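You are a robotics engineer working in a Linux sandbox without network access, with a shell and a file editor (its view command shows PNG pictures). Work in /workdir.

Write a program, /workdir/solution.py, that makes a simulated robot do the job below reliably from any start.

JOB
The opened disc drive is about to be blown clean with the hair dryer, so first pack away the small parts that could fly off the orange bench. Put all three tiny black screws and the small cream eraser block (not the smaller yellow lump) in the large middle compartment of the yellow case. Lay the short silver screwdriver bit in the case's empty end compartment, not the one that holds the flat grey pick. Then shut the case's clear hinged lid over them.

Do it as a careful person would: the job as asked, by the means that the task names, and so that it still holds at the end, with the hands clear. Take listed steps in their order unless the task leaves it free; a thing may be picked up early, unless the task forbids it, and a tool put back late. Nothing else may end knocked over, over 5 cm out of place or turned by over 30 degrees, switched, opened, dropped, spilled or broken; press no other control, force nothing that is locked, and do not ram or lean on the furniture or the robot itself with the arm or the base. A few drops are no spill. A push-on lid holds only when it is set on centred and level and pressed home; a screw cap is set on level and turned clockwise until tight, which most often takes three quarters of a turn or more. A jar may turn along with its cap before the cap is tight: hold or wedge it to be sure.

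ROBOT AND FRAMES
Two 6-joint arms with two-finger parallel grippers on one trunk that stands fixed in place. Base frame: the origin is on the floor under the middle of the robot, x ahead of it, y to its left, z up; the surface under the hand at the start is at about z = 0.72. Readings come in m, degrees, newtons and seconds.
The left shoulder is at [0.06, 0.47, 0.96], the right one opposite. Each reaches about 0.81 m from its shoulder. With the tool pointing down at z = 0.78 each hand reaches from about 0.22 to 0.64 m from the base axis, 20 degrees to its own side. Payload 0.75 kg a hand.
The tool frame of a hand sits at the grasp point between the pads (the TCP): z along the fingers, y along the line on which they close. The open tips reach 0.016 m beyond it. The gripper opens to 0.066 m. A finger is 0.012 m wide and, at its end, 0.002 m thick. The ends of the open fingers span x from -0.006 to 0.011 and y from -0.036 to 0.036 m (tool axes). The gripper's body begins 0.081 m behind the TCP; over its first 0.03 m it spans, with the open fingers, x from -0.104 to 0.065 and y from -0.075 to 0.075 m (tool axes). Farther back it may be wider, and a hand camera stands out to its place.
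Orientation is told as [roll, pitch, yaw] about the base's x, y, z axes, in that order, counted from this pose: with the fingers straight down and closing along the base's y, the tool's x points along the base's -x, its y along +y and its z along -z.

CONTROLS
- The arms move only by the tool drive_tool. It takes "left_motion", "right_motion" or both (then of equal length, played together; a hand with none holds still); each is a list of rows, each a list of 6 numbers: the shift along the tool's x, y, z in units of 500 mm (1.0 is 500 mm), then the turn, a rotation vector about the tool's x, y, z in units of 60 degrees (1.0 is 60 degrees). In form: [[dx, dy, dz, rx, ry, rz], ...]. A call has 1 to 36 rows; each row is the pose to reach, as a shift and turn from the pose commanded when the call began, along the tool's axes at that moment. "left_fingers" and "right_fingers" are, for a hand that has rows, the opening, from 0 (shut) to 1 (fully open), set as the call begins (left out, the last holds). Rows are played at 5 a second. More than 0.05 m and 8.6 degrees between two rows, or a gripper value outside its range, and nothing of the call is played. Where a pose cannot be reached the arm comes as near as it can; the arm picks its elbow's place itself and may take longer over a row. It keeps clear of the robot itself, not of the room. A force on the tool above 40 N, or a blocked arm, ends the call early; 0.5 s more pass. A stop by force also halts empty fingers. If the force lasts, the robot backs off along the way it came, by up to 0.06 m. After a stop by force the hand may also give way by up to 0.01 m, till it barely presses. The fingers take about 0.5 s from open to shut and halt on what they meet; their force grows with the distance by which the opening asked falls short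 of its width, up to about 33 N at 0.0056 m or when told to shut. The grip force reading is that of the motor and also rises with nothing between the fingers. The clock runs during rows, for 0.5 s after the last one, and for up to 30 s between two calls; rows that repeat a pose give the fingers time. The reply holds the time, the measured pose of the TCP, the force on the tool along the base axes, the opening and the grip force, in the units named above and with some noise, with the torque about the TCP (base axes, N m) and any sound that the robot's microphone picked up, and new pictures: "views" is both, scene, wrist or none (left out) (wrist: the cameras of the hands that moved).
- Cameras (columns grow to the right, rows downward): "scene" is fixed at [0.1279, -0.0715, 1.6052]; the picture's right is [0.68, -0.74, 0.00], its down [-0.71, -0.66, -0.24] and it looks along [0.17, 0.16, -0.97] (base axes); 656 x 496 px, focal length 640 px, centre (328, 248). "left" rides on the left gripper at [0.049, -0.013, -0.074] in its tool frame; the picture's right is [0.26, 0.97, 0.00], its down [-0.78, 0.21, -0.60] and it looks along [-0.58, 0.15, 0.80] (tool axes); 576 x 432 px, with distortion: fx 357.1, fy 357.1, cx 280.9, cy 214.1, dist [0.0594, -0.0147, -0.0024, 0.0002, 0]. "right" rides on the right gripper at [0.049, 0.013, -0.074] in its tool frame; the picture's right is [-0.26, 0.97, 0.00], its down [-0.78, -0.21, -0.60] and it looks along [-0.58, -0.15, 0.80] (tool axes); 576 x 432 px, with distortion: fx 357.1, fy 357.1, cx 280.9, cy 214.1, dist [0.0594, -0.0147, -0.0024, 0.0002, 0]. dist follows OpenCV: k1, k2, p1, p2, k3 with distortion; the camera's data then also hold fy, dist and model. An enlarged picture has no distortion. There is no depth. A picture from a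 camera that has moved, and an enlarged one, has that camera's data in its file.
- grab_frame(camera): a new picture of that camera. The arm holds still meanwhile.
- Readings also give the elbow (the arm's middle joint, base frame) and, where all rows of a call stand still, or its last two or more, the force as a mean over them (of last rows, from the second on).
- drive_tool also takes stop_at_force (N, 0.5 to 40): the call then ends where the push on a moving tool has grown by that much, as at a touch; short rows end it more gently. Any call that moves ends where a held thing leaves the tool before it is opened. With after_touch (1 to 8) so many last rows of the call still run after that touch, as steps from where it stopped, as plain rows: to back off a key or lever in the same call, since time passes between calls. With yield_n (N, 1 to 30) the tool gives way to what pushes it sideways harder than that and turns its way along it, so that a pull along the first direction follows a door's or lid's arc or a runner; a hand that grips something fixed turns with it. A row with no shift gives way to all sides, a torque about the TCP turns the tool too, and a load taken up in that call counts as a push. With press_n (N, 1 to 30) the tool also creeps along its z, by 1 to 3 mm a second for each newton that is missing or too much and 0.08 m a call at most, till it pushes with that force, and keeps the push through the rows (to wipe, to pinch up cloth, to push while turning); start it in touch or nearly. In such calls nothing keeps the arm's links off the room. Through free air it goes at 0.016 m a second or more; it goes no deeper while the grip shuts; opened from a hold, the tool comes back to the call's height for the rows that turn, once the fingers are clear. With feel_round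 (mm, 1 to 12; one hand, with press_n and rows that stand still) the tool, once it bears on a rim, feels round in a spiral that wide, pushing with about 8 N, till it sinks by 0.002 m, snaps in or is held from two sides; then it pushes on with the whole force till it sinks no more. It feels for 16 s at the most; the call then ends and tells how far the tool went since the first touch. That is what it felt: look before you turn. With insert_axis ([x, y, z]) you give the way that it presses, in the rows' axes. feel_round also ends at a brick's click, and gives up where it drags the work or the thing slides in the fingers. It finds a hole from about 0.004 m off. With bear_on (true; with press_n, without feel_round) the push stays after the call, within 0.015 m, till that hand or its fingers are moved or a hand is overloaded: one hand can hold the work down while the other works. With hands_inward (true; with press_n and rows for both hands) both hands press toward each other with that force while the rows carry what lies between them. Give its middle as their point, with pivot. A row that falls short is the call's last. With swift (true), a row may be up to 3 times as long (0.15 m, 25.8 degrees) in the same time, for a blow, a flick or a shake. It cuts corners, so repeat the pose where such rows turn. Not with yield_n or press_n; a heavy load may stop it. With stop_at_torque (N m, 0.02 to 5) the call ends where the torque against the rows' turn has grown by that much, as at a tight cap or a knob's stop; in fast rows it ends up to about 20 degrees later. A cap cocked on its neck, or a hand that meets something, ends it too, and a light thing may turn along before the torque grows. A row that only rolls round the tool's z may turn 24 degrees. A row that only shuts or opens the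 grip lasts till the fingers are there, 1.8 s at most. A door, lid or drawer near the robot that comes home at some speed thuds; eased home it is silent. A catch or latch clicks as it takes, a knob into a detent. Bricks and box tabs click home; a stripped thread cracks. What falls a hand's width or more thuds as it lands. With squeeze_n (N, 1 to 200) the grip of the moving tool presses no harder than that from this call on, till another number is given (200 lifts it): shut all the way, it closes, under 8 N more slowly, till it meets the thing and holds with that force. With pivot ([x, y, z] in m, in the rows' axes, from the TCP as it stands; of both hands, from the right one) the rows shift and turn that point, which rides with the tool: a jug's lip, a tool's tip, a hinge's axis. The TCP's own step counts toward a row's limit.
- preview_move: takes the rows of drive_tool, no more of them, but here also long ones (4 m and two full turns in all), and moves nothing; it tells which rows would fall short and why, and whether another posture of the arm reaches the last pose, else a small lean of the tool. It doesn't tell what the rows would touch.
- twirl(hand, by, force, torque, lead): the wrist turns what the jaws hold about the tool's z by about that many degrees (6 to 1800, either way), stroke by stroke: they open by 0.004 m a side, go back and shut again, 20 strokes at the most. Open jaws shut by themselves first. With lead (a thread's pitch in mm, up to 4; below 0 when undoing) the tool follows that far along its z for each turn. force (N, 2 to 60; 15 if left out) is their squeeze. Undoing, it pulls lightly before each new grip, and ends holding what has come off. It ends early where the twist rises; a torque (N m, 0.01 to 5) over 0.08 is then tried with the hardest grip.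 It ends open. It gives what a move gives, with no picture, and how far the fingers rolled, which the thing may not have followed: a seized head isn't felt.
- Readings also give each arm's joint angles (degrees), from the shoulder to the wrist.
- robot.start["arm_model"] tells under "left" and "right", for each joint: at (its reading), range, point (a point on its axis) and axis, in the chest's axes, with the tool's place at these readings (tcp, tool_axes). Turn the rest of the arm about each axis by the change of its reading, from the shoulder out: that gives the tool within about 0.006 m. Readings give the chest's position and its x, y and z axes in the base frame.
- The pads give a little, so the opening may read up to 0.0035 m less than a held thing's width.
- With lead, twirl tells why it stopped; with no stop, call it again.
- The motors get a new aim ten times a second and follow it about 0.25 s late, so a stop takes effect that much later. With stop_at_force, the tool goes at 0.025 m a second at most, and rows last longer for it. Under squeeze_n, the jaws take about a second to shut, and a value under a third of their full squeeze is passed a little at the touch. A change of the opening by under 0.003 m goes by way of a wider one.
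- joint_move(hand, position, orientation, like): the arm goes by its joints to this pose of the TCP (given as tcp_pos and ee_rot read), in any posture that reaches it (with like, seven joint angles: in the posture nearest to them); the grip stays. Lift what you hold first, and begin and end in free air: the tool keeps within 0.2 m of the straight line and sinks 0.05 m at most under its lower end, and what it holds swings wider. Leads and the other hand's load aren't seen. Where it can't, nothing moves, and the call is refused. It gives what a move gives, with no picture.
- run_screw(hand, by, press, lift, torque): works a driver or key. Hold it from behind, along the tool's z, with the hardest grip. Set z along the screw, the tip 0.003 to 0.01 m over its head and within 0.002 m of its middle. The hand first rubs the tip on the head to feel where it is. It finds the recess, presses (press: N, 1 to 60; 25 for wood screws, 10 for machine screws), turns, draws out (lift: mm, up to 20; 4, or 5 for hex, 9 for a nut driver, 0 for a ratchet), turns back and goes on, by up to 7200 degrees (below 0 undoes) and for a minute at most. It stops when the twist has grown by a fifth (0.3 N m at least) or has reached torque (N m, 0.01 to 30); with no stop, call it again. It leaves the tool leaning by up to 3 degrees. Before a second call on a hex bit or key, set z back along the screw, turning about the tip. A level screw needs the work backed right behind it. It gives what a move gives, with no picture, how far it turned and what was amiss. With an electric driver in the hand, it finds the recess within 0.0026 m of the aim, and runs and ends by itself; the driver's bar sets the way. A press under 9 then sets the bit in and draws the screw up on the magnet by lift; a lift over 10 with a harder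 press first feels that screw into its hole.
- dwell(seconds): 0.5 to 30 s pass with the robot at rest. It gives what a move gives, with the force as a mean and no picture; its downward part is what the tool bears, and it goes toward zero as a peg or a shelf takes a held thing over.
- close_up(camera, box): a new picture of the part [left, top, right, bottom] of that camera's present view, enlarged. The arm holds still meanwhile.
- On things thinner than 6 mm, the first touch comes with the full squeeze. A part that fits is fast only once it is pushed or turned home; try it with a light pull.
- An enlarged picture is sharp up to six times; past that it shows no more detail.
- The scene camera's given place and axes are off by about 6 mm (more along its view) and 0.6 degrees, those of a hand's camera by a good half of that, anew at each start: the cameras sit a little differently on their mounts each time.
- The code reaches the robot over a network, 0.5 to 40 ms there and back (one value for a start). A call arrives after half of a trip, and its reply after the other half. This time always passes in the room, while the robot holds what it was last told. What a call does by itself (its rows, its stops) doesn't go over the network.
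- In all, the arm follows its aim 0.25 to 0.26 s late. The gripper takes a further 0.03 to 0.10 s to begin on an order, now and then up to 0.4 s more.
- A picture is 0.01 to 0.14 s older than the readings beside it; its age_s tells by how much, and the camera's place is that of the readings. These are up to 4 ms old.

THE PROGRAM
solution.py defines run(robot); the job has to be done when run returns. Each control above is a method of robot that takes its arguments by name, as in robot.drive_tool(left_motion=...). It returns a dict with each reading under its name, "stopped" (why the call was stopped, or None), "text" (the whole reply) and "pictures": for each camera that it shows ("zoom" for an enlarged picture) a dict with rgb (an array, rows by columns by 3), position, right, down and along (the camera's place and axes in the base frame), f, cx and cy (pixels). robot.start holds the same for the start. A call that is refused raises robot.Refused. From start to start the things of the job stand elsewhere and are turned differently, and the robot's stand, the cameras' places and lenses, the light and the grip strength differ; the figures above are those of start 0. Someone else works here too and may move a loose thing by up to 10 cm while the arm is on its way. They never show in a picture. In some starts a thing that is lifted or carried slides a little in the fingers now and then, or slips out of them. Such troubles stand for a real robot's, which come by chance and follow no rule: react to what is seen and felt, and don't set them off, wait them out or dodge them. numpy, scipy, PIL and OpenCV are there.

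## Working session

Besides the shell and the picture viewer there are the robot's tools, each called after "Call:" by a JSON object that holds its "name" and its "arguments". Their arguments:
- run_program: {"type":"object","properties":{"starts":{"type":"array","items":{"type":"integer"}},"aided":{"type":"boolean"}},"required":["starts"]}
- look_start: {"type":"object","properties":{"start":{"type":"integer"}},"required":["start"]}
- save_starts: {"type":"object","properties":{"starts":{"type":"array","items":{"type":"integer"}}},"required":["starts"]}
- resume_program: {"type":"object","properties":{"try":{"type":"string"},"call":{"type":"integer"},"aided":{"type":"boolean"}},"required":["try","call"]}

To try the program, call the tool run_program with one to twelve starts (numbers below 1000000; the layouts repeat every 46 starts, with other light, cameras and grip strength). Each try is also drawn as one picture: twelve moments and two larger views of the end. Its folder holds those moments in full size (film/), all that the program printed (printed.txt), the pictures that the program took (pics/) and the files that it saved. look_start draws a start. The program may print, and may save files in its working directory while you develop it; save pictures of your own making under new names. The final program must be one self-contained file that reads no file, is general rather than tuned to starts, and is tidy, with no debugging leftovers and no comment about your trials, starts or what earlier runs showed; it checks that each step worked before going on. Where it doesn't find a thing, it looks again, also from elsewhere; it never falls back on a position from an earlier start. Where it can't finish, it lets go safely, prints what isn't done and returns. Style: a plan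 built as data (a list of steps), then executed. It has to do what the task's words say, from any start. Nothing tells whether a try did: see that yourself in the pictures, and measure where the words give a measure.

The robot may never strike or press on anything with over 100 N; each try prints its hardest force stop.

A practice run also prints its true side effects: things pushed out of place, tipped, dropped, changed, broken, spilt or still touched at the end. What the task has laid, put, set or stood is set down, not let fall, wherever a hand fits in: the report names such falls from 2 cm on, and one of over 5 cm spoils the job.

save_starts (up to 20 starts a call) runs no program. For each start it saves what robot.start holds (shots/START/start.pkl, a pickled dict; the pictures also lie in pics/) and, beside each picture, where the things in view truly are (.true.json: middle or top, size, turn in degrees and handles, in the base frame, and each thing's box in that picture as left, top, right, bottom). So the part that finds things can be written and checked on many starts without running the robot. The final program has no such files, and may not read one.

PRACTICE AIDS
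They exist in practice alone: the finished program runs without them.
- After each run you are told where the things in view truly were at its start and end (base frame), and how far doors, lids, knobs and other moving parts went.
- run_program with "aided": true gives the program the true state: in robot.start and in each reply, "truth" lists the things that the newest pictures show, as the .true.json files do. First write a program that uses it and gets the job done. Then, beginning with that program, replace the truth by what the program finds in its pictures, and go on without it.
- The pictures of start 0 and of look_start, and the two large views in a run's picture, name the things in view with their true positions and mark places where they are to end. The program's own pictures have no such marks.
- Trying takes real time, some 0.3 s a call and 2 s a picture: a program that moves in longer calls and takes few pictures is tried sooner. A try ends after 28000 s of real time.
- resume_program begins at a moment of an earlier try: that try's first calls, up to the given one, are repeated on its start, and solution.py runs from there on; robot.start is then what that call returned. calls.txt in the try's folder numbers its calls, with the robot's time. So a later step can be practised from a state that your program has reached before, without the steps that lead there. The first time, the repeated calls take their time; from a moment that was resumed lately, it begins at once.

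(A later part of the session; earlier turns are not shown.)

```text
truly, at the end (base frame, m): screw case middle well top [0.456, 0.001, 0.723], turned -45.0 degrees; eraser middle [0.464, -0.014, 0.726], turned -130.0 degrees; driver bit middle [0.424, -0.034, 0.726], turned -46.0 degrees; screw case near well top [0.427, -0.029, 0.723], turned -45.0 degrees; clear case lid middle [0.459, 0.005, 0.739], turned to -0.0 degrees (shut 0.0, open 180.0); red meter plug middle [0.307, 0.401, 0.758], turned -57.0 degrees; range dial middle [0.307, 0.452, 0.756], turned to -0.0 degrees (shut 0.0, open 330.0); test lead middle [0.313, 0.475, 0.748]; test lead middle [0.27, 0.377, 0.73]; multimeter middle [0.34, 0.471, 0.737], turned -57.0 degrees; network plug middle [0.245, 0.395, 0.724], turned -92.0 degrees; laser sled middle [0.565, 0.333, 0.76], slid to 0.0 (shut 0.0, open 0.016); disc tray middle [0.593, 0.339, 0.756], slid to 0.0 (shut 0.0, open 0.095); drive spindle middle [0.602, 0.324, 0.76], turned to -0.0 degrees (shut 0.0, open 360.0); hair dryer middle [0.496, 0.565, 0.754], turned -25.0 degrees; disc drive middle [0.603, 0.323, 0.758], turned -56.0 degrees
truly, parts that move: clear case lid turns from 0 (shut) to 180 (open) degrees: 110 at the start, -0 to 110.1 on the way, -0 at the end; laser sled slides from 0 (shut) to 16 (open) mm: 0 at the start, 0 to 0 on the way, 0 at the end; near memory clip turns from 0 (shut) to 4 (open) degrees: 0 at the start, 0 to 0 on the way, 0 at the end; drive spindle turns from 0 (shut) to 360 (open) degrees: -0 at the start, -0 to -0 on the way, -0 at the end; disc tray slides from 0 (shut) to 95 (open) mm: 0 at the start, 0 to 0 on the way, 0 at the end; black laptop lid turns from 0 (shut) to 125 (open) degrees: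 -0 at the start, -0 to -0 on the way, -0 at the end; range dial turns from 0 (shut) to 330 (open) degrees: -0 at the start, -0 to -0 on the way, -0 at the end; zero knob turns from -90 (shut) to 90 (open) degrees: -0 at the start, -0 to -0 on the way, -0 at the end
The screws, the eraser and the bit are packed and the lid is shut.

start 148: the program ran to its end; ended at 336 s after 220 calls; force stops 0; side effects: none; picture: runs/046_start148/film.png
truly, at the start (base frame, m): screw case middle well top [0.375, -0.072, 0.723], turned -90.0 degrees; laptop screw middle [0.443, -0.294, 0.723], turned 119.0 degrees; eraser middle [0.33, 0.101, 0.723], turned 90.0 degrees; driver bit middle [0.376, 0.114, 0.723], turned 50.0 degrees; screw case near well top [0.333, -0.072, 0.723], turned -90.0 degrees; clear case lid middle [0.38, -0.126, 0.774], turned to 110.0 degrees (shut 0.0, open 180.0); screw case middle [0.38, -0.07, 0.729], turned -90.0 degrees; prying pick middle [0.424, -0.055, 0.724], turned -90.0 degrees; hair dryer cord middle [0.493, -0.253, 0.726]; mains tester middle [0.623, -0.211, 0.727], turned 5.0 degrees; flat screwdriver middle [0.665, -0.221, 0.729], turned 12.0 degrees; near memory clip middle [0.617, -0.038, 0.748], turned to 0.0 degrees (shut 0.0, open 4.0); test lead middle [0.507, 0.325, 0.73]; memory module middle [0.651, -0.03, 0.746], turned -85.0 degrees; opened laptop middle [0.646, -0.019, 0.74], turned -85.0 degrees; black laptop lid middle [0.645, -0.019, 0.723], turned to -0.0 degrees (shut 0.0, open 125.0)
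truly, at the end (base frame, m): screw case middle well top [0.376, -0.07, 0.723], turned -90.0 degrees; eraser middle [0.367, -0.088, 0.726], turned -3.0 degrees; driver bit middle [0.34, -0.069, 0.726], turned -89.0 degrees; screw case near well top [0.335, -0.07, 0.723], turned -90.0 degrees; clear case lid middle [0.381, -0.069, 0.739], turned to -0.0 degrees (shut 0.0, open 180.0); network plug middle [0.503, 0.356, 0.724], turned -137.0 degrees; test lead middle [0.507, 0.325, 0.73]; hair dryer cord middle [0.493, -0.253, 0.726]; red meter plug middle [0.551, 0.316, 0.758], turned -102.0 degrees; black meter plug middle [0.568, 0.396, 0.758], turned -102.0 degrees; phone plug middle [0.52, 0.518, 0.726], turned 98.0 degrees; white network cable middle [0.547, 0.482, 0.736]; white usb lead middle [0.551, 0.479, 0.734]; range dial middle [0.587, 0.352, 0.756], turned to -0.0 degrees (shut 0.0, open 330.0); rosin lump middle [0.592, -0.443, 0.744], turned -90.0 degrees; charger cable middle [0.551, 0.529, 0.726]
truly, parts that move: clear case lid turns from 0 (shut) to 180 (open) degrees: 110 at the start, -0 to 110.1 on the way, -0 at the end; near memory clip turns from 0 (shut) to 4 (open) degrees: 0 at the start, 0 to 0 on the way, 0 at the end; black laptop lid turns from 0 (shut) to 125 (open) degrees: -0 at the start, -0 to -0 on the way, -0 at the end; zero knob turns from -90 (shut) to 90 (open) degrees: -0 at the start, -0 to -0 on the way, -0 at the end; range dial turns from 0 (shut) to 330 (open) degrees: -0 at the start, -0 to -0 on the way, -0 at the end; far memory clip turns from 0 (shut) to 4 (open) degrees: 0 at the start, 0 to 0 on the way, 0 at the end; laser sled slides from 0 (shut) to 16 (open) mm: 0 at the start, 0 to 0 on the way, 0 at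 the end; drive spindle turns from 0 (shut) to 360 (open) degrees: -0 at the start, -0 to -0 on the way, -0 at the end
The screws, the eraser and the bit are packed and the lid is shut.

start 149: the program ran to its end; ended at 885 s after 562 calls; force stops 0; side effects: none; picture: runs/046_start149/film.png
truly, at the start (base frame, m): screw case middle well top [0.475, -0.072, 0.723], turned -90.0 degrees; eraser middle [0.43, 0.124, 0.723], turned 30.0 degrees; driver bit middle [0.45, 0.079, 0.723], turned 126.0 degrees; screw case near well top [0.433, -0.072, 0.723], turned -90.0 degrees; clear case lid middle [0.48, -0.126, 0.774], turned to 110.0 degrees (shut 0.0, open 180.0); screw case middle [0.48, -0.07, 0.729], turned -90.0 degrees; prying pick middle [0.524, -0.055, 0.724], turned -90.0 degrees; hair dryer cord middle [0.593, -0.253, 0.726]; mains tester middle [0.722, -0.211, 0.727], turned 5.0 degrees; test lead middle [0.607, 0.325, 0.73]; flat screwdriver middle [0.765, -0.221, 0.729], turned 11.0 degrees; red meter plug middle [0.651, 0.316, 0.758], turned -102.0 degrees; network plug middle [0.603, 0.356, 0.724], turned -137.0 degrees
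truly, at the end (base frame, m): screw case middle well top [0.475, -0.072, 0.723], turned -90.0 degrees; eraser middle [0.43, 0.124, 0.723], turned 30.0 degrees; driver bit middle [0.45, 0.079, 0.723], turned 126.0 degrees; screw case near well top [0.433, -0.072, 0.723], turned -90.0 degrees; clear case lid middle [0.48, -0.126, 0.774], turned to 110.1 degrees (shut 0.0, open 180.0); floor fan vanes middle [0.283, -0.664, 0.99], turned to 0.0 degrees (shut 0.0, open 180.0); network plug middle [0.603, 0.356, 0.724], turned -137.0 degrees; test lead middle [0.607, 0.325, 0.73]; hair dryer cord middle [0.593, -0.253, 0.726]
truly, parts that move: clear case lid turns from 0 (shut) to 180 (open) degrees: 110 at the start, 110 to 110.1 on the way, 110.1 at the end; near memory clip turns from 0 (shut) to 4 (open) degrees: 0 at the start, 0 to 0 on the way, 0 at the end; black laptop lid turns from 0 (shut) to 125 (open) degrees: -0 at the start, -0 to -0 on the way, -0 at the end; laser sled slides from 0 (shut) to 16 (open) mm: 0 at the start, 0 to 0 on the way, 0 at the end; far memory clip turns from 0 (shut) to 4 (open) degrees: 0 at the start, 0 to 0 on the way, 0 at the end; drive spindle turns from 0 (shut) to 360 (open) degrees: -0 at the start, -0 to -0 on the way, -0 at the end; disc tray slides from 0 (shut) to 95 (open) mm: 0 at the start, 0 to 0 on the way, 0 at the end; zero knob turns from -90 (shut) to 90 (open) degrees: -0 at the start, -0 to -0 on the way, -0 at the end
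Could not put the second screw in the middle compartment at this attempt: the screw is not properly in the fingers.
Could not put the third screw in the middle compartment at this attempt: the right fingers feel nothing between them.
Could not put the third screw in the middle compartment at this attempt: the screw is not where it was seen.
Could not put the third screw in the middle compartment at this attempt: the right arm stopped: stopped in row 4 (right hand): the held thing left the tool; the commanded pose is now the measured one.
Could not put the third screw in the middle compartment at this attempt: the screw is not where it was seen.
Could not put the third screw in the middle compartment at this attempt: the screw is not where it was seen.
Could not put the third screw in the middle compartment at this attempt: the screw is not where it was seen.
Could not put the third screw in the middle compartment at this attempt: the screw is not where it was seen.
Could not put the third screw in the middle compartment at this attempt: the screw is not where it was seen.
Could not put the third screw in the middle compartment at this attempt: the screw is not where it was seen.
Could not put the third screw in the middle compartment at this attempt: the screw is not where it was seen.
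Could not put the third screw in the middle compartment at this attempt: the screw is not where it was seen.
Could not put the third screw in the middle compartment at this attempt: the screw is not in its compartment.
Could not put the third screw in the middle compartment at this attempt: the screw is not in its compartment.
Could not put the third screw in the middle compartment at this attempt: the screw is not in its compartment.
Could not put the third screw in the middle compartment at this attempt: the screw is not in its compartment.
Not done: put the third screw in the middle compartment; put the eraser in the middle compartment; lay the bit in the empty end compartment; check that the screws are still in the case; check that the eraser is still in the case; check that the bit is still in the case; shut the lid; take the hands clear.
```

```bash
cd /workdir && cat dev/calls.py; for s in 139 141 149; do echo == $s; grep -v "glide\|case off\|handlook" runs/046_start$s/dev.txt | cut -c1-230 | head -48; done
```

```text
"""calls.py run from to : brief list of calls"""
import sys;sys.path.insert(0,'/workdir/dev')
from replay import *
np.set_printoptions(precision=1,suppress=True,linewidth=200)
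L=load(sys.argv[1])
for i in range(int(sys.argv[2]),min(len(L),int(sys.argv[3])+1)):
    n,kw,r,x=L[i]
    s=x.get('side')
    if n=='drive_tool':
        s='left' if 'left_motion' in kw else 'right'
        print(i,s[0],len(kw[s+'_motion']),{k:round(v,3) for k,v in kw.items() if 'motion' not in k},x.get('by'),'tip',(x['tip']-[0,0,.72])*1000 if 'tip' in x else None,'err',x.get('err'),'tcp',np.array(r[s+'_tcp_pos'])*1000,'F',np.array(r[s+'_force']),'gap',round(r[s+'_finger_gap']*1000,1),r[s+'_finger_force'],r['stopped'] or '',r.get('heard') or '')
    else: print(i,n,x.get('by'))
== 139
12 survey [488.03 -75.19] -0.3 lid 110 s(438,-157|0.36) s(482,-14|0.27) s(350,127|0.22) b(377,-47|0.02) e(558,119|0.17)
24 cal left [ 0.25 -0.18  0.14 -1.04  1.97  0.74] [-1.86  0.1   1.87] [0.27 0.02 0.05] [15.66 -2.16  0.11] 6 [(55, 0.35), (62, 0.29), (62, 0.22), (62, 0.3), (62, 0.22), (62, 0.5)]
39 cal right [ 0.12  0.15 -0.35 -1.77  1.38  0.05] [-3.09  0.03 -0.78] [-0.37  0.08  0.11] [ 8.66 -0.4  -0.01] 6 [(55, 0.34), (62, 0.49), (62, 0.4), (60, 0.49), (59, 0.41), (62, 0.24)]
42 grip screw [350.5  127.25] right [180.  30.   5.] t 1.2
45   seen screw [-0.98  2.2 ] 0.0 up 0.95
51   touch [ 1.84  1.38 -1.27]
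54   holds 0.0017 z 30
59   holds 0.0017 z 27
74 survey [488.   -75.19] -0.3 lid 109 s(438,-157|0.38) s(482,-14|0.26) b(377,-47|0.02) e(558,119|0.17) s+(11,17|1.30)
74 grip screw [482.5  -14.75] right [345. -15.  -5.] t 1.0
77   seen screw [0.7  0.35] 0.0 up 0.94
82   touch [1.58 1.21 0.18]
86   holds 0.0017 z 31
91   holds 0.0017 z 26
106 survey [488.01 -75.2 ] -0.3 lid 109 s(438,-157|0.37) b(377,-47|0.02) e(558,119|0.17) s+(11,17|1.28)
110 grip screw [ 438.25 -157.  ] right [165.  20.   0.] t 0.9
113   seen screw [-0.92 -0.7 ] 0.0 up 0.95
117   touch [1.17 0.88 0.53]
121    !! None ['heard: thud']
133 TROUBLE the right fingers feel nothing between them
146 survey [488.02 -75.22] -0.3 lid 110 b(377,-47|0.02) e(558,119|0.17) s+(11,17|1.28)
189 TROUBLE the screw is not in its compartment
200 survey [488.  -75.2] -0.3 lid 110 b(377,-47|0.02) e(558,119|0.17) s+(11,17|1.30)
243 TROUBLE the screw is not in its compartment
254 survey [488.02 -75.19] -0.3 lid 110 b(377,-47|0.02) e(558,119|0.17) s+(11,17|1.28)
297 TROUBLE the screw is not in its compartment
308 survey [488.01 -75.19] -0.3 lid 110 b(377,-47|0.02) e(558,119|0.17) s+(11,17|1.27)
351 TROUBLE the screw is not in its compartment
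362 survey [488.   -75.19] -0.3 lid 110 b(377,-47|0.02) e(558,119|0.17) s+(12,17|1.28)
405 TROUBLE the screw is not in its compartment
416 survey [488.01 -75.19] -0.2 lid 109 b(377,-47|0.02) e(558,119|0.17) s+(11,17|1.27)
459 TROUBLE the screw is not in its compartment
470 survey [488.01 -75.18] -0.2 lid 109 b(377,-47|0.02) e(558,119|0.17) s+(11,17|1.30)
513 TROUBLE the screw is not in its compartment
524 survey [488.01 -75.19] -0.3 lid 110 b(377,-47|0.02) e(558,119|0.17) s+(11,17|1.27)
567 TROUBLE the screw is not in its compartment
578 survey [488.  -75.2] -0.3 lid 110 b(377,-47|0.02) e(558,119|0.17) s+(12,17|1.28)
621 TROUBLE the screw is not in its compartment
632 survey [488.01 -75.19] -0.2 lid 110 b(377,-47|0.02) e(558,119|0.17) s+(12,17|1.27)
675 TROUBLE the screw is not in its compartment
686 survey [488.02 -75.2 ] -0.3 lid 109 b(377,-47|0.02) e(558,119|0.17) s+(11,17|1.28)
729 TROUBLE the screw is not in its compartment
740 survey [488.   -75.21] -0.3 lid 110 b(377,-47|0.02) e(558,119|0.17) s+(12,17|1.28)
783 TROUBLE the screw is not in its compartment
794 survey [488.   -75.19] -0.3 lid 110 b(377,-47|0.02) e(558,119|0.17) s+(12,17|1.27)
837 TROUBLE the screw is not in its compartment
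848 survey [488.01 -75.17] -0.2 lid 110 b(377,-47|0.02) e(558,119|0.17) s+(12,17|1.27)
891 TROUBLE the screw is not in its compartment
== 141
13 survey [448.08  79.51] 45.3 lid 109 s(471,16|0.21) s(296,33|0.20) s(360,137|0.21) b(310,15|0.03) b(183,49|0.11) e(285,185|0.04)
25 cal left [ 1.21 -0.2  -0.08 -3.19  0.85 -4.  ] [-1.7  -0.84 -3.01] [-0.23  0.06  0.02] [-10.64   4.37   0.05] 6 [(61, 0.27), (56, 0.21), (62, 0.25), (61, 0.26), (60, 0.64), (62, 0.33)]
40 cal right [ 0.46  0.31 -0.34 -0.56  2.38 -0.72] [3.58 2.24 2.92] [ 0.36 -0.14 -0.17] [-2.13 -0.56  0.06] 6 [(58, 0.3), (62, 0.19), (60, 0.23), (62, 0.39), (62, 0.43), (62, 0.3)]
43 grip screw [296.25  33.  ] left [240.   0.   0.] t 1.9
46   seen screw [ 1.03 -0.68] 0.0 up 0.95
50   touch [-0.8   0.29  2.03]
57 TROUBLE the screw is not properly in the fingers
71 survey [448.09  79.53] 45.3 lid 109 s(471,16|0.22) s(297,32|0.19) s(360,137|0.21) b(310,15|0.03) b(183,49|0.11) e(285,185|0.05)
71 grip screw [297.  32.] left [180.  -5.   0.] t 1.2
74   seen screw [ 0.52 -1.77] 0.0 up 0.94
79   touch [ 1.77 -1.39  2.1 ]
85   holds 0.0018 z 34
90   holds 0.0018 z 26
106 survey [448.09  79.52] 45.3 lid 109 s(471,16|0.21) s(360,137|0.20) b(310,15|0.03) b(182,49|0.11) e(285,185|0.05) s+(14,20|1.24)
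106 grip screw [360.5 137.5] left [240.   0.   0.] t 1.6
109   seen screw [ 1.71 -0.  ] 0.0 up 0.93
114   touch [-0.3  -0.42  1.74]
118   holds 0.0018 z 33
122   holds 0.0018 z 26
138 survey [448.08  79.52] 45.3 lid 109 s(471,16|0.22) b(310,15|0.03) b(182,49|0.11) e(285,185|0.04) s+(12,-17|1.25) s+(14,20|1.21)
138 grip screw [471.25  16.5 ] right [120.  40.  15.] t 2.1
142   seen screw [ 0.88 -0.05] 0.0 up 0.96
146   touch [ 1.44 -0.07  0.87]
151 TROUBLE the right fingers feel nothing between them
165 survey [448.09  79.54] 45.3 lid 109 s(468,22|0.62) b(310,15|0.03) b(183,49|0.11) e(285,185|0.05) s+(12,-17|1.25) s+(13,20|1.21)
165 grip screw [468.25  22.25] right [165.  40.  15.] t 2.4
169   seen screw [ 1.63 -1.25] -5.0  0.87
169 grip screw [469.88  21.  ] right [165.  40.  15.] t 2.0
173   seen screw [-0.22  0.32] 0.0  0.88
177   touch [0.71 1.23 0.87]
178 TROUBLE the right fingers feel nothing between them
192 survey [448.07  79.51] 45.3 lid 109 s(501,46|0.37) b(310,15|0.03) b(182,49|0.11) e(285,185|0.04) s+(12,-17|1.26) s+(14,20|1.24)
192 TROUBLE no arm can take the screw where it lies
203 survey [448.07  79.52] 45.3 lid 109 s(501,46|0.37) s(402,321|0.51) b(310,15|0.03) b(182,49|0.11) e(285,185|0.04) s+(12,-17|1.27) s+(14,20|1.24)
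203 grip screw [402.45 321.1 ] left [90. 15.  0.] t 1.3
206 TROUBLE the screw is not where it was seen
219 survey [448.09  79.54] 45.3 lid 109 s(501,47|0.37) b(310,15|0.03) b(182,49|0.11) e(285,185|0.04) s+(12,-17|1.26) s+(14,20|1.23)
219 TROUBLE no arm can take the screw where it lies
230 survey [448.07  79.51] 45.3 lid 109 s(501,46|0.35) b(310,15|0.03) b(182,49|0.11) e(285,185|0.04) s+(12,-17|1.25) s+(13,20|1.25)
230 TROUBLE no arm can take the screw where it lies
241 survey [448.08  79.53] 45.3 lid 109 s(501,47|0.36) b(310,15|0.03) b(183,49|0.11) e(285,185|0.05) s+(12,-17|1.25) s+(13,20|1.24)
260 TROUBLE no arm can take the screw where it lies
272 survey [448.07  79.53] 45.3 lid 109 s(501,46|0.36) s(402,320|0.52) b(310,15|0.03) b(182,49|0.11) e(285,185|0.05) s+(12,-17|1.25) s+(14,20|1.24)
272 grip screw [402.92 320.56] left [270. -15.   5.] t 1.1
275 TROUBLE the screw is not where it was seen
288 survey [448.08  79.52] 45.3 lid 109 s(501,46|0.37) b(310,15|0.03) b(182,49|0.11) e(285,185|0.05) s+(12,-17|1.27) s+(13,20|1.23)
307 TROUBLE no arm can take the screw where it lies
319 survey [448.09  79.51] 45.3 lid 109 s(501,47|0.37) b(310,15|0.03) b(182,49|0.11) e(285,185|0.05) s+(12,-17|1.26) s+(13,20|1.24)
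== 149
13 survey [493.54 -70.47] -0.2 lid 111 s(553,-268|0.26) s(668,-214|0.34) s(334,27|0.23) s(315,39|0.25) s(716,301|0.74) b(464,79|0.01) e(444,124|0.05)
25 cal left [ 0.1  -0.35  0.46 -0.53  0.6   1.39] [-0.74  1.36  3.17] [ 0.02 -0.15 -0.09] [18.98  0.63  0.01] 6 [(53, 0.34), (62, 0.15), (62, 0.19), (62, 0.25), (62, 0.22), (62, 0.54)]
40 cal right [ 0.48  0.42 -0.59 -0.97  2.46  0.45] [ 0.74 -1.74 -2.99] [0.62 0.03 0.02] [19.8  -0.92 -0.02] 6 [(50, 0.27), (61, 0.36), (62, 0.26), (61, 0.41), (58, 0.29), (62, 0.25)]
43 grip screw [334.  27.] right [270.  -5.   0.] t 1.7
46   seen screw [-1.33 -0.68] 0.0 up 0.93
50   touch [ 0.4  -0.07 -0.04]
54   holds 0.0019 z 31
59   holds 0.0019 z 25
75 survey [493.56 -70.52] -0.2 lid 111 s(553,-268|0.27) s(668,-214|0.36) s(315,39|0.25) s(716,301|0.75) b(182,-384|0.70) b(464,79|0.01) e(444,124|0.06) s+(14,17|1.28)
75 grip screw [315.25  39.5 ] right [330.  -5.   0.] t 1.4
78   seen screw [-1.85 -0.26] 0.0 up 0.93
82   touch [ 0.86 -0.78 -0.33]
91 TROUBLE the screw is not properly in the fingers
105 survey [493.54 -70.51] -0.2 lid 111 s(553,-268|0.26) s(668,-214|0.34) s(316,40|0.25) s(716,301|0.73) e(185,-344|0.00) b(464,79|0.01) e(444,124|0.06) s+(14,17|1.27)
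105 grip screw [316.5   40.75] right [240.   5.   0.] t 1.3
108   seen screw [-2.1 -0.9] 0.0 up 0.92
113   touch [ 1.67  1.35 -0.02]
120   holds 0.0018 z 33
125   holds 0.0018 z 25
141 survey [493.54 -70.52] -0.2 lid 111 s(553,-268|0.27) s(668,-214|0.34) s(716,301|0.75) b(464,79|0.01) e(444,124|0.06) s+(19,-18|1.25) s+(14,17|1.28)
141 grip screw [ 553.  -268.5] right [270.   0.   0.] t 1.0
144   seen screw [0.79 0.51] 0.0 up 0.92
149   touch [-0.6   0.22 -0.24]
160 TROUBLE the right fingers feel nothing between them
174 survey [493.55 -70.51] -0.2 lid 111 s(562,-352|0.59) s(668,-214|0.35) s(716,301|0.74) b(182,-384|0.73) b(464,79|0.01) e(444,124|0.05) s+(19,-18|1.24) s+(14,17|1.28)
174 grip screw [ 668.89 -214.22] right [240.  25.   5.] t 0.6
177 TROUBLE the screw is not where it was seen
190 survey [493.55 -70.52] -0.2 lid 111 s(562,-352|0.58) s(669,-214|0.36) s(716,301|0.75) b(464,79|0.01) e(444,124|0.05) s+(19,-18|1.25) s+(14,17|1.28)
190 grip screw [ 562.79 -352.05] right [45. 15.  0.] t 1.0
193   seen screw [-0.32  1.87] 10.2  0.77
193 grip screw [ 562.47 -350.17] right [15. 10. -5.] t 0.7
197   seen screw [ 0.03 -0.5 ] 10.0  0.8
202   touch [1.37 0.89 0.82]
204    !! stopped in row 4 (right hand): the held thing left the tool; the commanded pose is now the measured one ['stopped in row 4 (right hand): the held thing left the tool; the commanded pose is now the measured one']
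204 TROUBLE the right arm stopped: stopped in row 4 (right hand): the held thing left the tool; the commanded pose is now the measured one
218 survey [493.55 -70.52] -0.2 lid 111 s(566,-351|0.47) s(669,-214|0.36) s(716,301|0.74) b(464,79|0.01) e(444,124|0.06) s+(19,-18|1.24) s+(14,17|1.27)
218 grip screw [ 566.25 -351.75] right [165. -20.   5.] t 2.0
221 TROUBLE the screw is not where it was seen
234 survey [493.55 -70.51] -0.2 lid 111 s(566,-351|0.48) s(668,-214|0.34) s(716,301|0.74) b(464,79|0.01) e(444,124|0.06) s+(19,-18|1.25) s+(14,17|1.28)
234 grip screw [ 668.89 -214.22] right [ 30. -20.  -5.] t 0.5
238 TROUBLE the screw is not where it was seen
251 survey [493.57 -70.51] -0.2 lid 111 s(566,-351|0.48) s(669,-214|0.35) s(716,301|0.73) b(464,79|0.01) e(444,124|0.06) s+(19,-18|1.25) s+(14,17|1.27)
251 grip screw [716.75 301.  ] left [285. -50.  15.] t 1.2
254 TROUBLE the screw is not where it was seen
267 survey [493.56 -70.51] -0.2 lid 111 s(566,-351|0.48) s(669,-214|0.35) s(716,301|0.74) b(464,79|0.01) e(444,124|0.06) s+(19,-18|1.24) s+(14,17|1.28)
267 grip screw [ 566.25 -351.75] right [30. 40. 15.] t 1.7
271 TROUBLE the screw is not where it was seen
285 survey [493.56 -70.51] -0.2 lid 111 s(566,-351|0.50) s(668,-214|0.36) s(716,301|0.74) b(464,79|0.01) e(444,124|0.06) s+(19,-18|1.26) s+(14,17|1.28)
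```

```bash
cd /workdir && f(){ echo == $1; python dev/calls.py 046_start$1 $2 $3 | sed "s/None //g; s/tip err //; s/'right_fingers'/f/; s/'left_fingers'/f/; s/, 'squeeze_n': 200//" | cut -c1-190; }; f 139 114 124; f 141 48 57; f 141 143 151;  f 141 175 178; f 149 80 91; f 149 146 160; f 149 200 204
```

```text
== 139
114 r 8 {} move/straddle tip [ 434.8 -159.5   14.1] err [-1.8  0.9 -0. ] tcp [ 427.3 -165.7  749.4] F [-9.5 -6.5  6.3] gap 15.2 0.0  
115 r 6 {} move/straddle tip [ 436.7 -155.5    7.2] err [-1.1  0.6  0.8] tcp [ 429.1 -161.9  742.5] F [-7.8 -6.8  7.3] gap 15.2 0.1  
116 r 2 {} glide/g tip [ 437.  -156.1    2.5] err [-0.8  0.   0.6] tcp [ 429.5 -162.6  737.8] F [-11.   -7.1   9.3] gap 14.9 0.1  
117 r 2 {} glide/g tip [ 438.9 -155.3    2.4] err [1.2 0.9 3.5] tcp [ 431.4 -161.8  737.7] F [-8.5 -9.  13.8] gap 14.9 0.2  
118 r 4 {} move/straddle tip [ 438.1 -156.1    2.5] err [ 0.3  0.1 -2. ] tcp [ 430.5 -162.4  737.8] F [  8.3   4.1 -10.4] gap 15.2 0.1  
119 r 2 {} move/straddle tip [ 438.  -156.2    3.4] err [ 0.2 -0.  -1. ] tcp [ 430.4 -162.5  738.8] F [ 10.3   7.  -10.3] gap 15.2 0.0  
120 r 2 {} move/straddle tip [ 438.  -156.3    3.6] err [ 0.2 -0.1 -0.8] tcp [ 430.4 -162.6  739. ] F [  9.3   7.6 -11.1] gap 15.2 0.1  
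121 r 3 {'squeeze_n': 200, f: 0.02} tcp [ 430.3 -162.4  740. ] F [ 0.3  1.1 -1.8] gap 2.0 0.1  thud
122 r 2 {f: 0.182} tcp [ 429.9 -162.3  740.1] F [-6.  -3.1 -1.5] gap 11.9 0.0  
123 r 3 {'squeeze_n': 200, f: 0.02} tcp [ 430.8 -162.2  740.4] F [-0.3  0.2 -2.6] gap 2.0 0.0  
124 r 2 {f: 0.091} tcp [ 430.8 -162.1  740.5] F [ 0.3 -0.1 -2.9] gap 5.9 0.1  
== 141
48 l 6 {} move/straddle tip [296.5  32.7   3.1] err [-0.8  0.4 -1.4] tcp [309.1  24.2 737.2] F [-1.1  2.8  4.9] gap 16.0 0.1  
49 l 2 {} glide/g tip [296.5  32.8   2.1] err [-0.8  0.5  2.1] tcp [309.1  24.3 736.2] F [-9.2 12.2 11. ] gap 15.8 0.0  
50 l 2 {} glide/g tip [296.5  32.6   2. ] err [-0.8  0.3  5. ] tcp [309.1  24.1 736.1] F [-9.5 14.6 14.4] gap 15.5 0.1  
51 l 4 {} move/straddle tip [297.8  30.7   5.7] err [ 0.5 -1.6  0.9] tcp [310.3  22.3 739.8] F [  8.6 -16.2  -8.1] gap 16.0 0.1  
52 l 2 {} move/straddle tip [297.9  31.1   5.9] err [ 0.7 -1.3  1.1] tcp [310.5  22.7 740. ] F [ 1.9 -5.4 -6.9] gap 16.0 0.2  
53 l 2 {} move/straddle tip [298.3  31.1   6.1] err [ 1.  -1.2  1.3] tcp [310.8  22.7 740.2] F [ 5.1 -8.9 -7.3] gap 16.0 0.1  
54 l 2 {} move/straddle tip [297.8  31.    6.3] err [ 0.5 -1.3  1.5] tcp [310.3  22.6 740.4] F [ 5.4 -9.7 -7.5] gap 16.0 0.0  
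55 l 2 {} move/straddle tip [297.3  31.4   5.7] err [ 0.  -0.9  0.8] tcp [309.8  23.  739.8] F [  9.5 -18.4  -6. ] gap 16.0 0.0  
56 l 3 {'squeeze_n': 200, f: 0.02} tcp [310.4  22.7 740.9] F [-1.2  3.2 -1.2] gap 1.0 32.5  
57 l 9 {} move/lift tip [297.2  32.7  31.3] err [-0.1  0.4 -0.7] tcp [310.2  24.4 765.3] F [  8.5 -16.8  -8.2] gap 2.2 0.0  
== 141
143 r 8 {} move/straddle tip [472.4  10.3  15.2] err [ 0.   0.5 -0.1] tcp [490.   -2.7 747.3] F [-20.2 -16.1   8.6] gap 15.5 0.0  
144 r 7 {} move/straddle tip [471.8  18.3  10.7] err [1.3 0.  0.5] tcp [489.4   5.5 743. ] F [-20.7 -17.1   7. ] gap 15.5 0.0  
145 r 2 {} glide/g tip [471.5  18.    7.3] err [ 1.  -0.2  1.6] tcp [489.1   5.2 739.6] F [7.  4.  2.2] gap 15.5 0.1  
146 r 2 {} glide/g tip [471.9  18.2   6.5] err [ 1.4 -0.1  3.9] tcp [489.5   5.3 738.8] F [-21.  -17.7  13. ] gap 15.8 1.1  
147 r 4 {} move/straddle tip [472.2  18.4   7.2] err [1.7 0.1 0.3] tcp [489.7   5.6 739.6] F [ 7.2  4.1 -8.2] gap 15.5 0.1  
148 r 2 {} move/straddle tip [472.1  18.9   8.3] err [1.6 0.6 1.3] tcp [489.6   6.1 740.7] F [ 23.9  16.8 -11.6] gap 15.5 0.1  
149 r 2 {} move/straddle tip [471.8  19.    8.9] err [1.3 0.7 1.9] tcp [489.3   6.2 741.2] F [12.9 10.  -8. ] gap 15.5 0.0  
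150 r 2 {} move/straddle tip [470.9  18.5   7.4] err [0.4 0.2 0.5] tcp [488.4   5.6 739.7] F [ 25.4  18.8 -11.2] gap 15.5 0.1  
151 r 3 {'squeeze_n': 200, f: 0.02} tcp [488.5   5.4 739.4] F [-7.2 -6.1  0.1] gap 1.0 0.0  
== 141
175 r 7 {} move/straddle tip [467.8  23.4   9.8] err [-0.4  0.2 -0.3] tcp [484.4   9.7 742.2] F [-14.  -12.7   7.9] gap 15.2 0.1  
176 r 2 {} glide/g tip [467.9  23.7   6.5] err [-0.3  0.4  0.9] tcp [484.5   9.9 738.9] F [-19.6 -14.9   8.8] gap 15.2 0.1  
177 r 2 {} glide/g tip [468.9  24.5   6.6] err [0.7 1.2 3.9] tcp [485.5  10.7 738.9] F [-20.2 -14.7  11.2] gap 15.5 0.2  
178 r 3 {'squeeze_n': 200, f: 0.02} tcp [486.8  10.6 738.1] F [-1.4 -1.1  4.5] gap 0.8 0.1  
== 149
80 r 6 {} move/straddle tip [314.3  38.9   5.6] err [ 0.7 -0.7  0.6] tcp [299.7  46.5 743.9] F [-4.7 -9.   5.1] gap 15.1 0.0  
81 r 2 {} glide/g tip [314.3  38.8   1.2] err [ 0.7 -0.8  0.8] tcp [299.7  46.4 739.6] F [ -7.5 -14.4   6. ] gap 15.1 0.0  
82 r 2 {} glide/g tip [314.5  38.8   0.1] err [ 0.9 -0.8  2.7] tcp [299.9  46.4 738.5] F [ -9.2 -20.1   9. ] gap 15.0 0.0  
83 r 4 {} move/straddle tip [312.9  40.5   1.6] err [-0.7  0.8 -1. ] tcp [298.4  48.  740. ] F [ 1.1  1.5 -8.5] gap 15.1 0.1  
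84 r 2 {} move/straddle tip [314.7  39.2   3.5] err [ 1.  -0.4  0.9] tcp [300.1  46.7 741.9] F [ 1.2  4.2 -6.9] gap 15.1 0.0  
85 r 2 {} move/straddle tip [313.7  40.1   4.1] err [0.1 0.5 1.5] tcp [299.1  47.6 742.5] F [-1.7 -4.5 -4.8] gap 15.1 0.0  
86 r 2 {} move/straddle tip [314.2  40.9   5.2] err [0.5 1.3 2.6] tcp [299.6  48.4 743.6] F [-2.9 -5.6 -5.9] gap 15.1 0.0  
87 r 4 {} move/straddle tip [313.9  37.5   0.4] err [ 0.2 -2.1 -2.2] tcp [299.4  45.  738.8] F [1.2 4.5 5.9] gap 15.1 0.1  
88 r 2 {} move/straddle tip [313.8  37.6   0.5] err [ 0.1 -2.  -2.1] tcp [299.3  45.1 738.9] F [ -8.3 -19.7   3.8] gap 15.1 0.0  
89 r 2 {} move/straddle tip [313.6  39.8   1.9] err [-0.   0.2 -0.7] tcp [299.1  47.3 740.3] F [ -8.8 -19.6   3.2] gap 15.1 0.1  
90 r 3 {'squeeze_n': 200, f: 0.02} tcp [300.   48.6 742.3] F [4.6 9.7 1.8] gap 1.1 30.5  
91 r 9 {} move/lift tip [311.3  38.5  30.4] err [-1.   1.1 -1.6] tcp [296.7  46.1 768.6] F [ 5.3 11.2 -7.9] gap 2.2 0.0  
== 149
146 r 6 {} move/straddle tip [ 551.5 -268.1    3.9] err [-2.3 -0.1 -0.6] tcp [ 541.4 -266.1  741.2] F [-14.5  -6.8   6.7] gap 15.0 0.1  
147 r 2 {} move/straddle tip [ 553.  -267.7    3.6] err [-0.8  0.3 -0.9] tcp [ 542.8 -265.8  741. ] F [-9.9 -3.3  4.8] gap 15.0 0.1  
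148 r 2 {} glide/g tip [ 552.9 -268.    -0.1] err [-0.9  0.  -0.1] tcp [ 542.7 -266.   737.3] F [-18.2  -6.7   7.8] gap 15.0 0.0  
149 r 2 {} glide/g tip [ 553.2 -267.8   -0.2] err [-0.6  0.2  2.8] tcp [ 543.  -265.8  737.2] F [-15.1  -5.   10.2] gap 14.9 0.1  
150 r 4 {} move/straddle tip [ 554.8 -267.7    1.7] err [ 1.   0.3 -0.9] tcp [ 544.5 -265.8  739.2] F [ 0.6 -0.1 -7.6] gap 15.0 0.0  
151 r 2 {} move/straddle tip [ 554.5 -267.5    2. ] err [ 0.7  0.5 -0.5] tcp [ 544.3 -265.6  739.5] F [10.6  5.7 -8.9] gap 15.0 0.0  
152 r 3 {'squeeze_n': 200, f: 0.02} tcp [ 544.7 -265.8  739.7] F [13.6  5.4 -2. ] gap 1.9 0.0  
153 r 2 {f: 0.182} tcp [ 544.7 -265.7  739.9] F [ 1.8  0.9 -2.6] gap 12.0 0.1  
154 r 3 {'squeeze_n': 200, f: 0.02} tcp [ 544.5 -265.5  740.1] F [-7.7 -3.5 -1.1] gap 1.9 0.0  
155 r 2 {f: 0.091} tcp [ 544.3 -265.4  740.2] F [-8.9 -3.9 -0.6] gap 6.0 0.1  
156 r 3 {'squeeze_n': 200, f: 0.02} tcp [ 544.5 -265.3  740.4] F [ 8.8  3.6 -2. ] gap 1.9 0.1  
157 r 2 {f: 0.258} tcp [ 544.5 -265.3  740.4] F [-2.5  0.  -2. ] gap 16.9 0.0  
158 r 3 {'squeeze_n': 200, f: 0.02} tcp [ 544.4 -265.3  740.5] F [-1.6 -0.8 -1.5] gap 1.9 0.1  
159 r 2 {f: 0.136} tcp [ 544.5 -265.3  740.6] F [-1.2 -1.2 -2.1] gap 7.9 0.1  
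160 r 3 {'squeeze_n': 200, f: 0.02} tcp [ 544.5 -265.3  740.7] F [-0.9 -1.3 -1.2] gap 0.4 0.1  
== 149
200 r 2 {} move/straddle tip [ 562.5 -350.2    5.5] err [-0.8  0.7 -0.7] tcp [ 543.  -349.7  743.5] F [-12.7  -3.2   4.6] gap 15.1 0.1  
201 r 2 {} glide/g tip [ 564.8 -350.1    3. ] err [1.5 0.8 1.3] tcp [ 545.2 -349.8  741.1] F [-6.5 -1.7  4.8] gap 15.1 0.3  
202 r 2 {} glide/g tip [ 564.7 -350.     2.5] err [1.4 0.9 3.8] tcp [ 545.1 -349.7  740.6] F [-6.2  0.6  9.5] gap 15.3 0.1  
203 r 3 {'squeeze_n': 200, f: 0.02} tcp [ 546.  -351.5  739.6] F [-0.9  0.1  9.1] gap 2.9 7.0  
204 r 10 {} tcp [ 547.  -351.2  746.6] F [-14.   -3.3   4.6] gap 0.6 0.1 stopped in row 4 (right hand): the held thing left the tool; the commanded pose is now the measured one 
```

```bash
cd /workdir && cat dev/t_nip.py; python dev/t_nip.py '046*' | tail -60 | cut -c1-200; ls dev
```

```text
import sys;sys.path.insert(0,'/workdir/dev')
from replay import *
np.set_printoptions(precision=1,suppress=True,linewidth=200)
for pat in sys.argv[1:]:
  for run in sorted(glob.glob('/workdir/runs/'+pat)):
    L=load(run);out=[];cur=None
    for i,(n,kw,r,x) in enumerate(L):
        if n!='drive_tool':continue
        s='left' if 'left_motion' in kw else 'right'
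        if kw.get('squeeze_n')==200:
            if cur is None: cur=f"{s[0]}{i}[{L[i-1][2][s+'_finger_gap']*1000:.1f}]"
            cur+=f" {r[s+'_finger_gap']*1000:.1f}/{r[s+'_finger_force']:.0f}"
        elif kw.get('squeeze_n') and cur:
            out.append(cur+f" > {r[s+'_finger_gap']*1000:.1f}/{r[s+'_finger_force']:.0f}");cur=None
        elif cur and x.get('by'): out.append(cur+' NOFEEL');cur=None
    print(os.path.basename(run),' | '.join(out))
046_start138 r56[15.9] 2.3/0 1.7/3 NOFEEL | l94[15.1] 2.0/0 2.3/0 2.0/3 NOFEEL | r130[15.7] 2.6/0 2.0/2 NOFEEL
046_start139 r53[14.9] 1.7/4 NOFEEL | r85[15.2] 1.7/4 NOFEEL | r121[15.2] 2.0/0 2.0/0 2.0/0 2.0/0 2.0/0 2.0/0 0.3/0 NOFEEL
046_start140 r56[15.6] 2.2/0 1.7/4 NOFEEL | l94[15.6] 1.9/2 NOFEEL | l126[15.6] 1.9/3 NOFEEL
046_start141 l56[16.0] 1.0/32 NOFEEL | l82[15.8] 2.2/0 1.8/4 NOFEEL | l117[15.2] 1.8/4 NOFEEL | r151[15.5] 1.0/0 NOFEEL | r178[15.5] 0.8/0 NOFEEL
046_start142 r52[15.8] 2.2/0 1.8/5 NOFEEL | l84[15.2] 1.8/5 NOFEEL | r115[15.0] 2.2/0 1.8/4 NOFEEL
046_start143 l50[15.9] 2.2/0 1.8/4 NOFEEL | l78[15.8] 1.8/4 NOFEEL | r113[15.0] 1.8/4 NOFEEL
046_start144 r54[15.6] 1.9/2 NOFEEL | l89[15.6] 2.1/1 2.0/3 NOFEEL | r127[15.2] 1.8/3 NOFEEL
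046_start145 r48[15.6] 2.1/2 NOFEEL | l78[15.9] 1.8/3 NOFEEL | r106[15.6] 1.8/2 NOFEEL
046_start146 r53[16.0] 1.9/3 NOFEEL | l83[15.2] 1.1/26 NOFEEL | l108[15.6] 1.9/2 NOFEEL | r138[15.2] 1.9/0 1.9/0 2.3/0 0.4/0 NOFEEL | r169[14.8] 2.3/0 1.9/4 NOFEEL
046_start147 r54[15.8] 1.9/4 NOFEEL | r91[15.1] 2.4/0 1.9/4 NOFEEL | l124[15.1] 1.9/3 NOFEEL
046_start148 r51[15.6] 1.6/5 NOFEEL | r81[15.6] 2.2/0 1.6/5 NOFEEL | r118[15.5] 1.9/2 NOFEEL
046_start149 r53[15.6] 1.8/2 NOFEEL | r90[15.1] 1.1/30 NOFEEL | r117[15.1] 2.2/1 1.8/4 NOFEEL | r152[15.0] 1.9/0 1.9/0 1.9/0 1.9/0 0.4/0 NOFEEL | r203[15.3] 2.9/7 NOFEEL
base0.py
build.sh
calls.py
dbg.py
e1.py
e2.py
e3.py
end.py
fails.py
fake.py
fit1.py
fit2.py
fit3.py
fit4.py
fit5.py
g1.py
g10.py
g11.py
g2.py
g3.py
g4.py
g5.py
g6.py
g7.py
g8.py
g9.py
good_dev_041.py
k1.py
kin0.py
lagfit.py
last_build.py
lids.py
ls.py
ls2.py
mont.py
moves.py
parts_041
pics.py
plot.py
ps.py
q.py
raw.py
rect.py
replay.py
show.py
spot.py
sub.py
surveys.py
t_area.py
t_cal.py
t_cams.py
t_cand.py
t_dir.py
t_div.py
t_drift.py
t_fa.py
t_first.py
t_flip.py
t_flip0.py
t_force.py
t_fs.py
t_g10.py
t_g11.py
t_g6.py
t_g8.py
t_in.py
t_jam.py
t_land.py
t_lid.py
t_lid2.py
t_nip.py
t_open.py
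t_opt.py
t_poke.py
t_ps.py
t_scr.py
t_shift.py
t_sv.py
t_touch.py
t_try.py
wrap.py
x1.py
x2.py
x3.py
```

```bash
cd /workdir && cat dev/t_first.py; echo ------; cat dev/g11.py; echo ------; cat dev/t_g11.py; ls runs | cut -d_ -f1 | uniq -c | awk '{printf "%s:%s ",$2,$1}'
```

```text
"""first closings on standing screws: height over the felt surface and outcome"""
import sys;sys.path.insert(0,'/workdir/dev')
from replay import *
import re
R=[]
for run in sorted(sum((glob.glob('/workdir/runs/'+a) for a in sys.argv[1:]),[])):
    if not os.path.exists(run+'/log.pkl'): continue
    L=load(run);T=open(run+'/dev.txt').read().split('\n');up=False
    for l in T:
        w=l.split()
        if len(w)<2: continue
        if w[1]=='grip': side='left' if 'left' in l else 'right';ang=[float(a) for a in re.findall(r'\[(.*?)\]',l)[1].split()]
        if w[1]=='seen': up=' up ' in l
        if w[1]=='touch' and up:
            up=False;i=int(w[0]);k=next((k for k in range(i+1,min(i+12,len(L))) if 'squeeze_n' in L[k][1]),None)
            if k is None or L[k][1][side+'_fingers']>0 or L[k][1]['squeeze_n']!=14: continue
            z=lambda j:L[j][2][side+'_tcp_pos'][2]*1e3
            R.append((os.path.basename(run),k,round(z(k-1)-z(i),1),round(z(k)-z(i),1),ang[1],ang[2],round(L[k][2][side+'_finger_gap']*1e3,1),L[k][2][side+'_finger_force'],np.round(L[k-1][3]['err'],1)))
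print(len(R))
for r in R:
    if r[6]<.5: print(*r)
Z=np.array([(r[2],r[3],r[6]) for r in R if abs(r[4])<=15])
for c in (0,1): print([f'{a:.1f}:{int((Z[k,2]<.5).sum())}/{int(k.sum())}' for a in np.arange(0,8,.3) if (k:=(Z[:,c]>=a)&(Z[:,c]<a+.3)).any()])
print([f'{a:.1f}:{np.sort(Z[k,2]).tolist()}' for a in np.arange(0,8,.5) if (k:=(Z[:,1]>=a)&(Z[:,1]<a+.5)).any()])
------

def trial(robot):
    job = Job(robot); job.survey(); job.calibrate('left'); job.calibrate('right')
    rng = np.random.default_rng(int(abs(job.room.case[0, 3]) * 1e5))
    part = None; used = []
    for n in range(170):
        if len(LOG) > 1700: break
        try:
            if part is None or n % 10 == 0:
                if n: job.survey()
                ps = sorted((p for p in job.loose(SCREW) if p.doubt < .35 and not p.in_case and not any(norm(p.centre - u) < 12 * MM for u in used)), key=lambda p: p.centre[1])
                if not ps: break
                part = ps[n // 10 % len(ps)]
            job.tried = job.tried[-1:] if rng.random() < .7 else []
            try: grip = job.approach(part, SCREW.spots[0])
            except Trouble: job.missed.append(part); raise
            arm = grip.arm; part = grip.part
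            if not part.upright: used.append(part.centre); part = None; continue
            job.straddle(grip)
            floor = tip_of(grip.holding())[2] - grip.height
            k = len(LOG) - 1
            s2, like = part, 1.; off = carry(invert(arm.tool()), s2.centre) / MM; off0 = carry(invert(arm.tool()), part.centre) / MM
            z0 = (arm.tip()[2] - floor) / MM; why = ''; mode = (1.35, 1.55, 1.55, 1.7)[n % 4]; G['LEAST_GAP'] = mode * MM; after = []; z1 = 0
            try:
                if arm.nip(False):
                    z1 = (arm.tip()[2] - floor) / MM
                    if n > 60 or n % 7 == 0:
                        here = arm.tool(); up = raised(grip.holding(), CARRY_HEIGHT, True)
                        for st, pace, tol in (([up], 6, 5), ([backed_off(up, 10 * MM) @ pose(rotation=turn(2, .3)), up], 20, 5), ([shifted(here, UP * 4 * MM)], 5, 2.5), ([here], 3, 1.5)):
                            arm.move(st, pace * MM, tol * MM); after.append((round(arm.read('finger_gap') / MM, 1), arm.read('finger_force')))
                else: why = 'nonip'; z1 = (arm.tip()[2] - floor) / MM
            except Trouble as t: why = 'left' if 'held' in str(t) else ''
            ok = arm.read('finger_gap') > .5 * MM and not why
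            off1 = carry(invert(arm.tool()), s2.centre) / MM
            seq = [(round(e[2][arm.side + '_finger_gap'] / MM, 1), round(e[2][arm.side + '_finger_force'], 1)) for e in LOG[k + 1:] if e[1].get(arm.side + '_fingers', 1) < .087]
            say('TRY', repr(dict(k=k, ok=bool(ok), mode=mode, pitch=round(grip.pitch / DEG), roll=round(grip.roll / DEG), z=[round(float(z), 1) for z in (z0, z1, grip.surface / MM)], off=off.round(1).tolist(), off0=off0.round(1).tolist(), off1=off1.round(1).tolist(), like=round(like, 2), xy=(part.centre[:2] / MM).round().tolist(), side=arm.side, seq=seq, why=why, after=after)))
            arm.set_fingers(grip.width + GRASP_ROOM, 2, True, squeeze_n=200)
            arm.glide([backed_off(grip.holding(), HOVER)], 10 * MM)
            if not ok: part = None
        except Trouble:
            part = None
------
import sys;sys.path.insert(0,'/workdir/dev')
from t_g10 import *
from collections import Counter
for d in R:
    d['jam']=any(f>12 and g<2.5 for g,f in d['seq'])
    if not d['ok']: print(d['run'].split('t')[-1],d['k'],d['mode'],d['pitch'],d['z'],d['seq'][:3],len(d['seq']),d['why'],d['after'],'moved',d['moved'])
for mode in sorted({d['mode'] for d in R}):
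    Q=[d for d in R if d['mode']==mode];A=[d for d in Q if d['after']]
    print(mode,len(Q),'fail',sum(not d['ok'] for d in Q),'jam',sum(d['jam'] for d in Q),'nips',sorted(Counter(len(d['seq']) for d in Q).items()),'F',np.percentile([d['seq'][-1][1] for d in Q if d['ok'] and d['seq']],[0,5,50,90]),'carried',len(A),'minF',np.percentile([min(f for g,f in d['after']) for d in A],[0,5,50]))
004:1 005:3 006:2 007:1 008:2 009:1 010:1 011:1 012:2 013:3 014:1 015:1 016:2 017:2 018:3 019:3 020:4 021:1 022:1 023:12 024:6 025:12 026:6 027:12 028:3 029:6 030:12 039:12 040:12 041:12 043:6 044:6 045:12 046:12 
```

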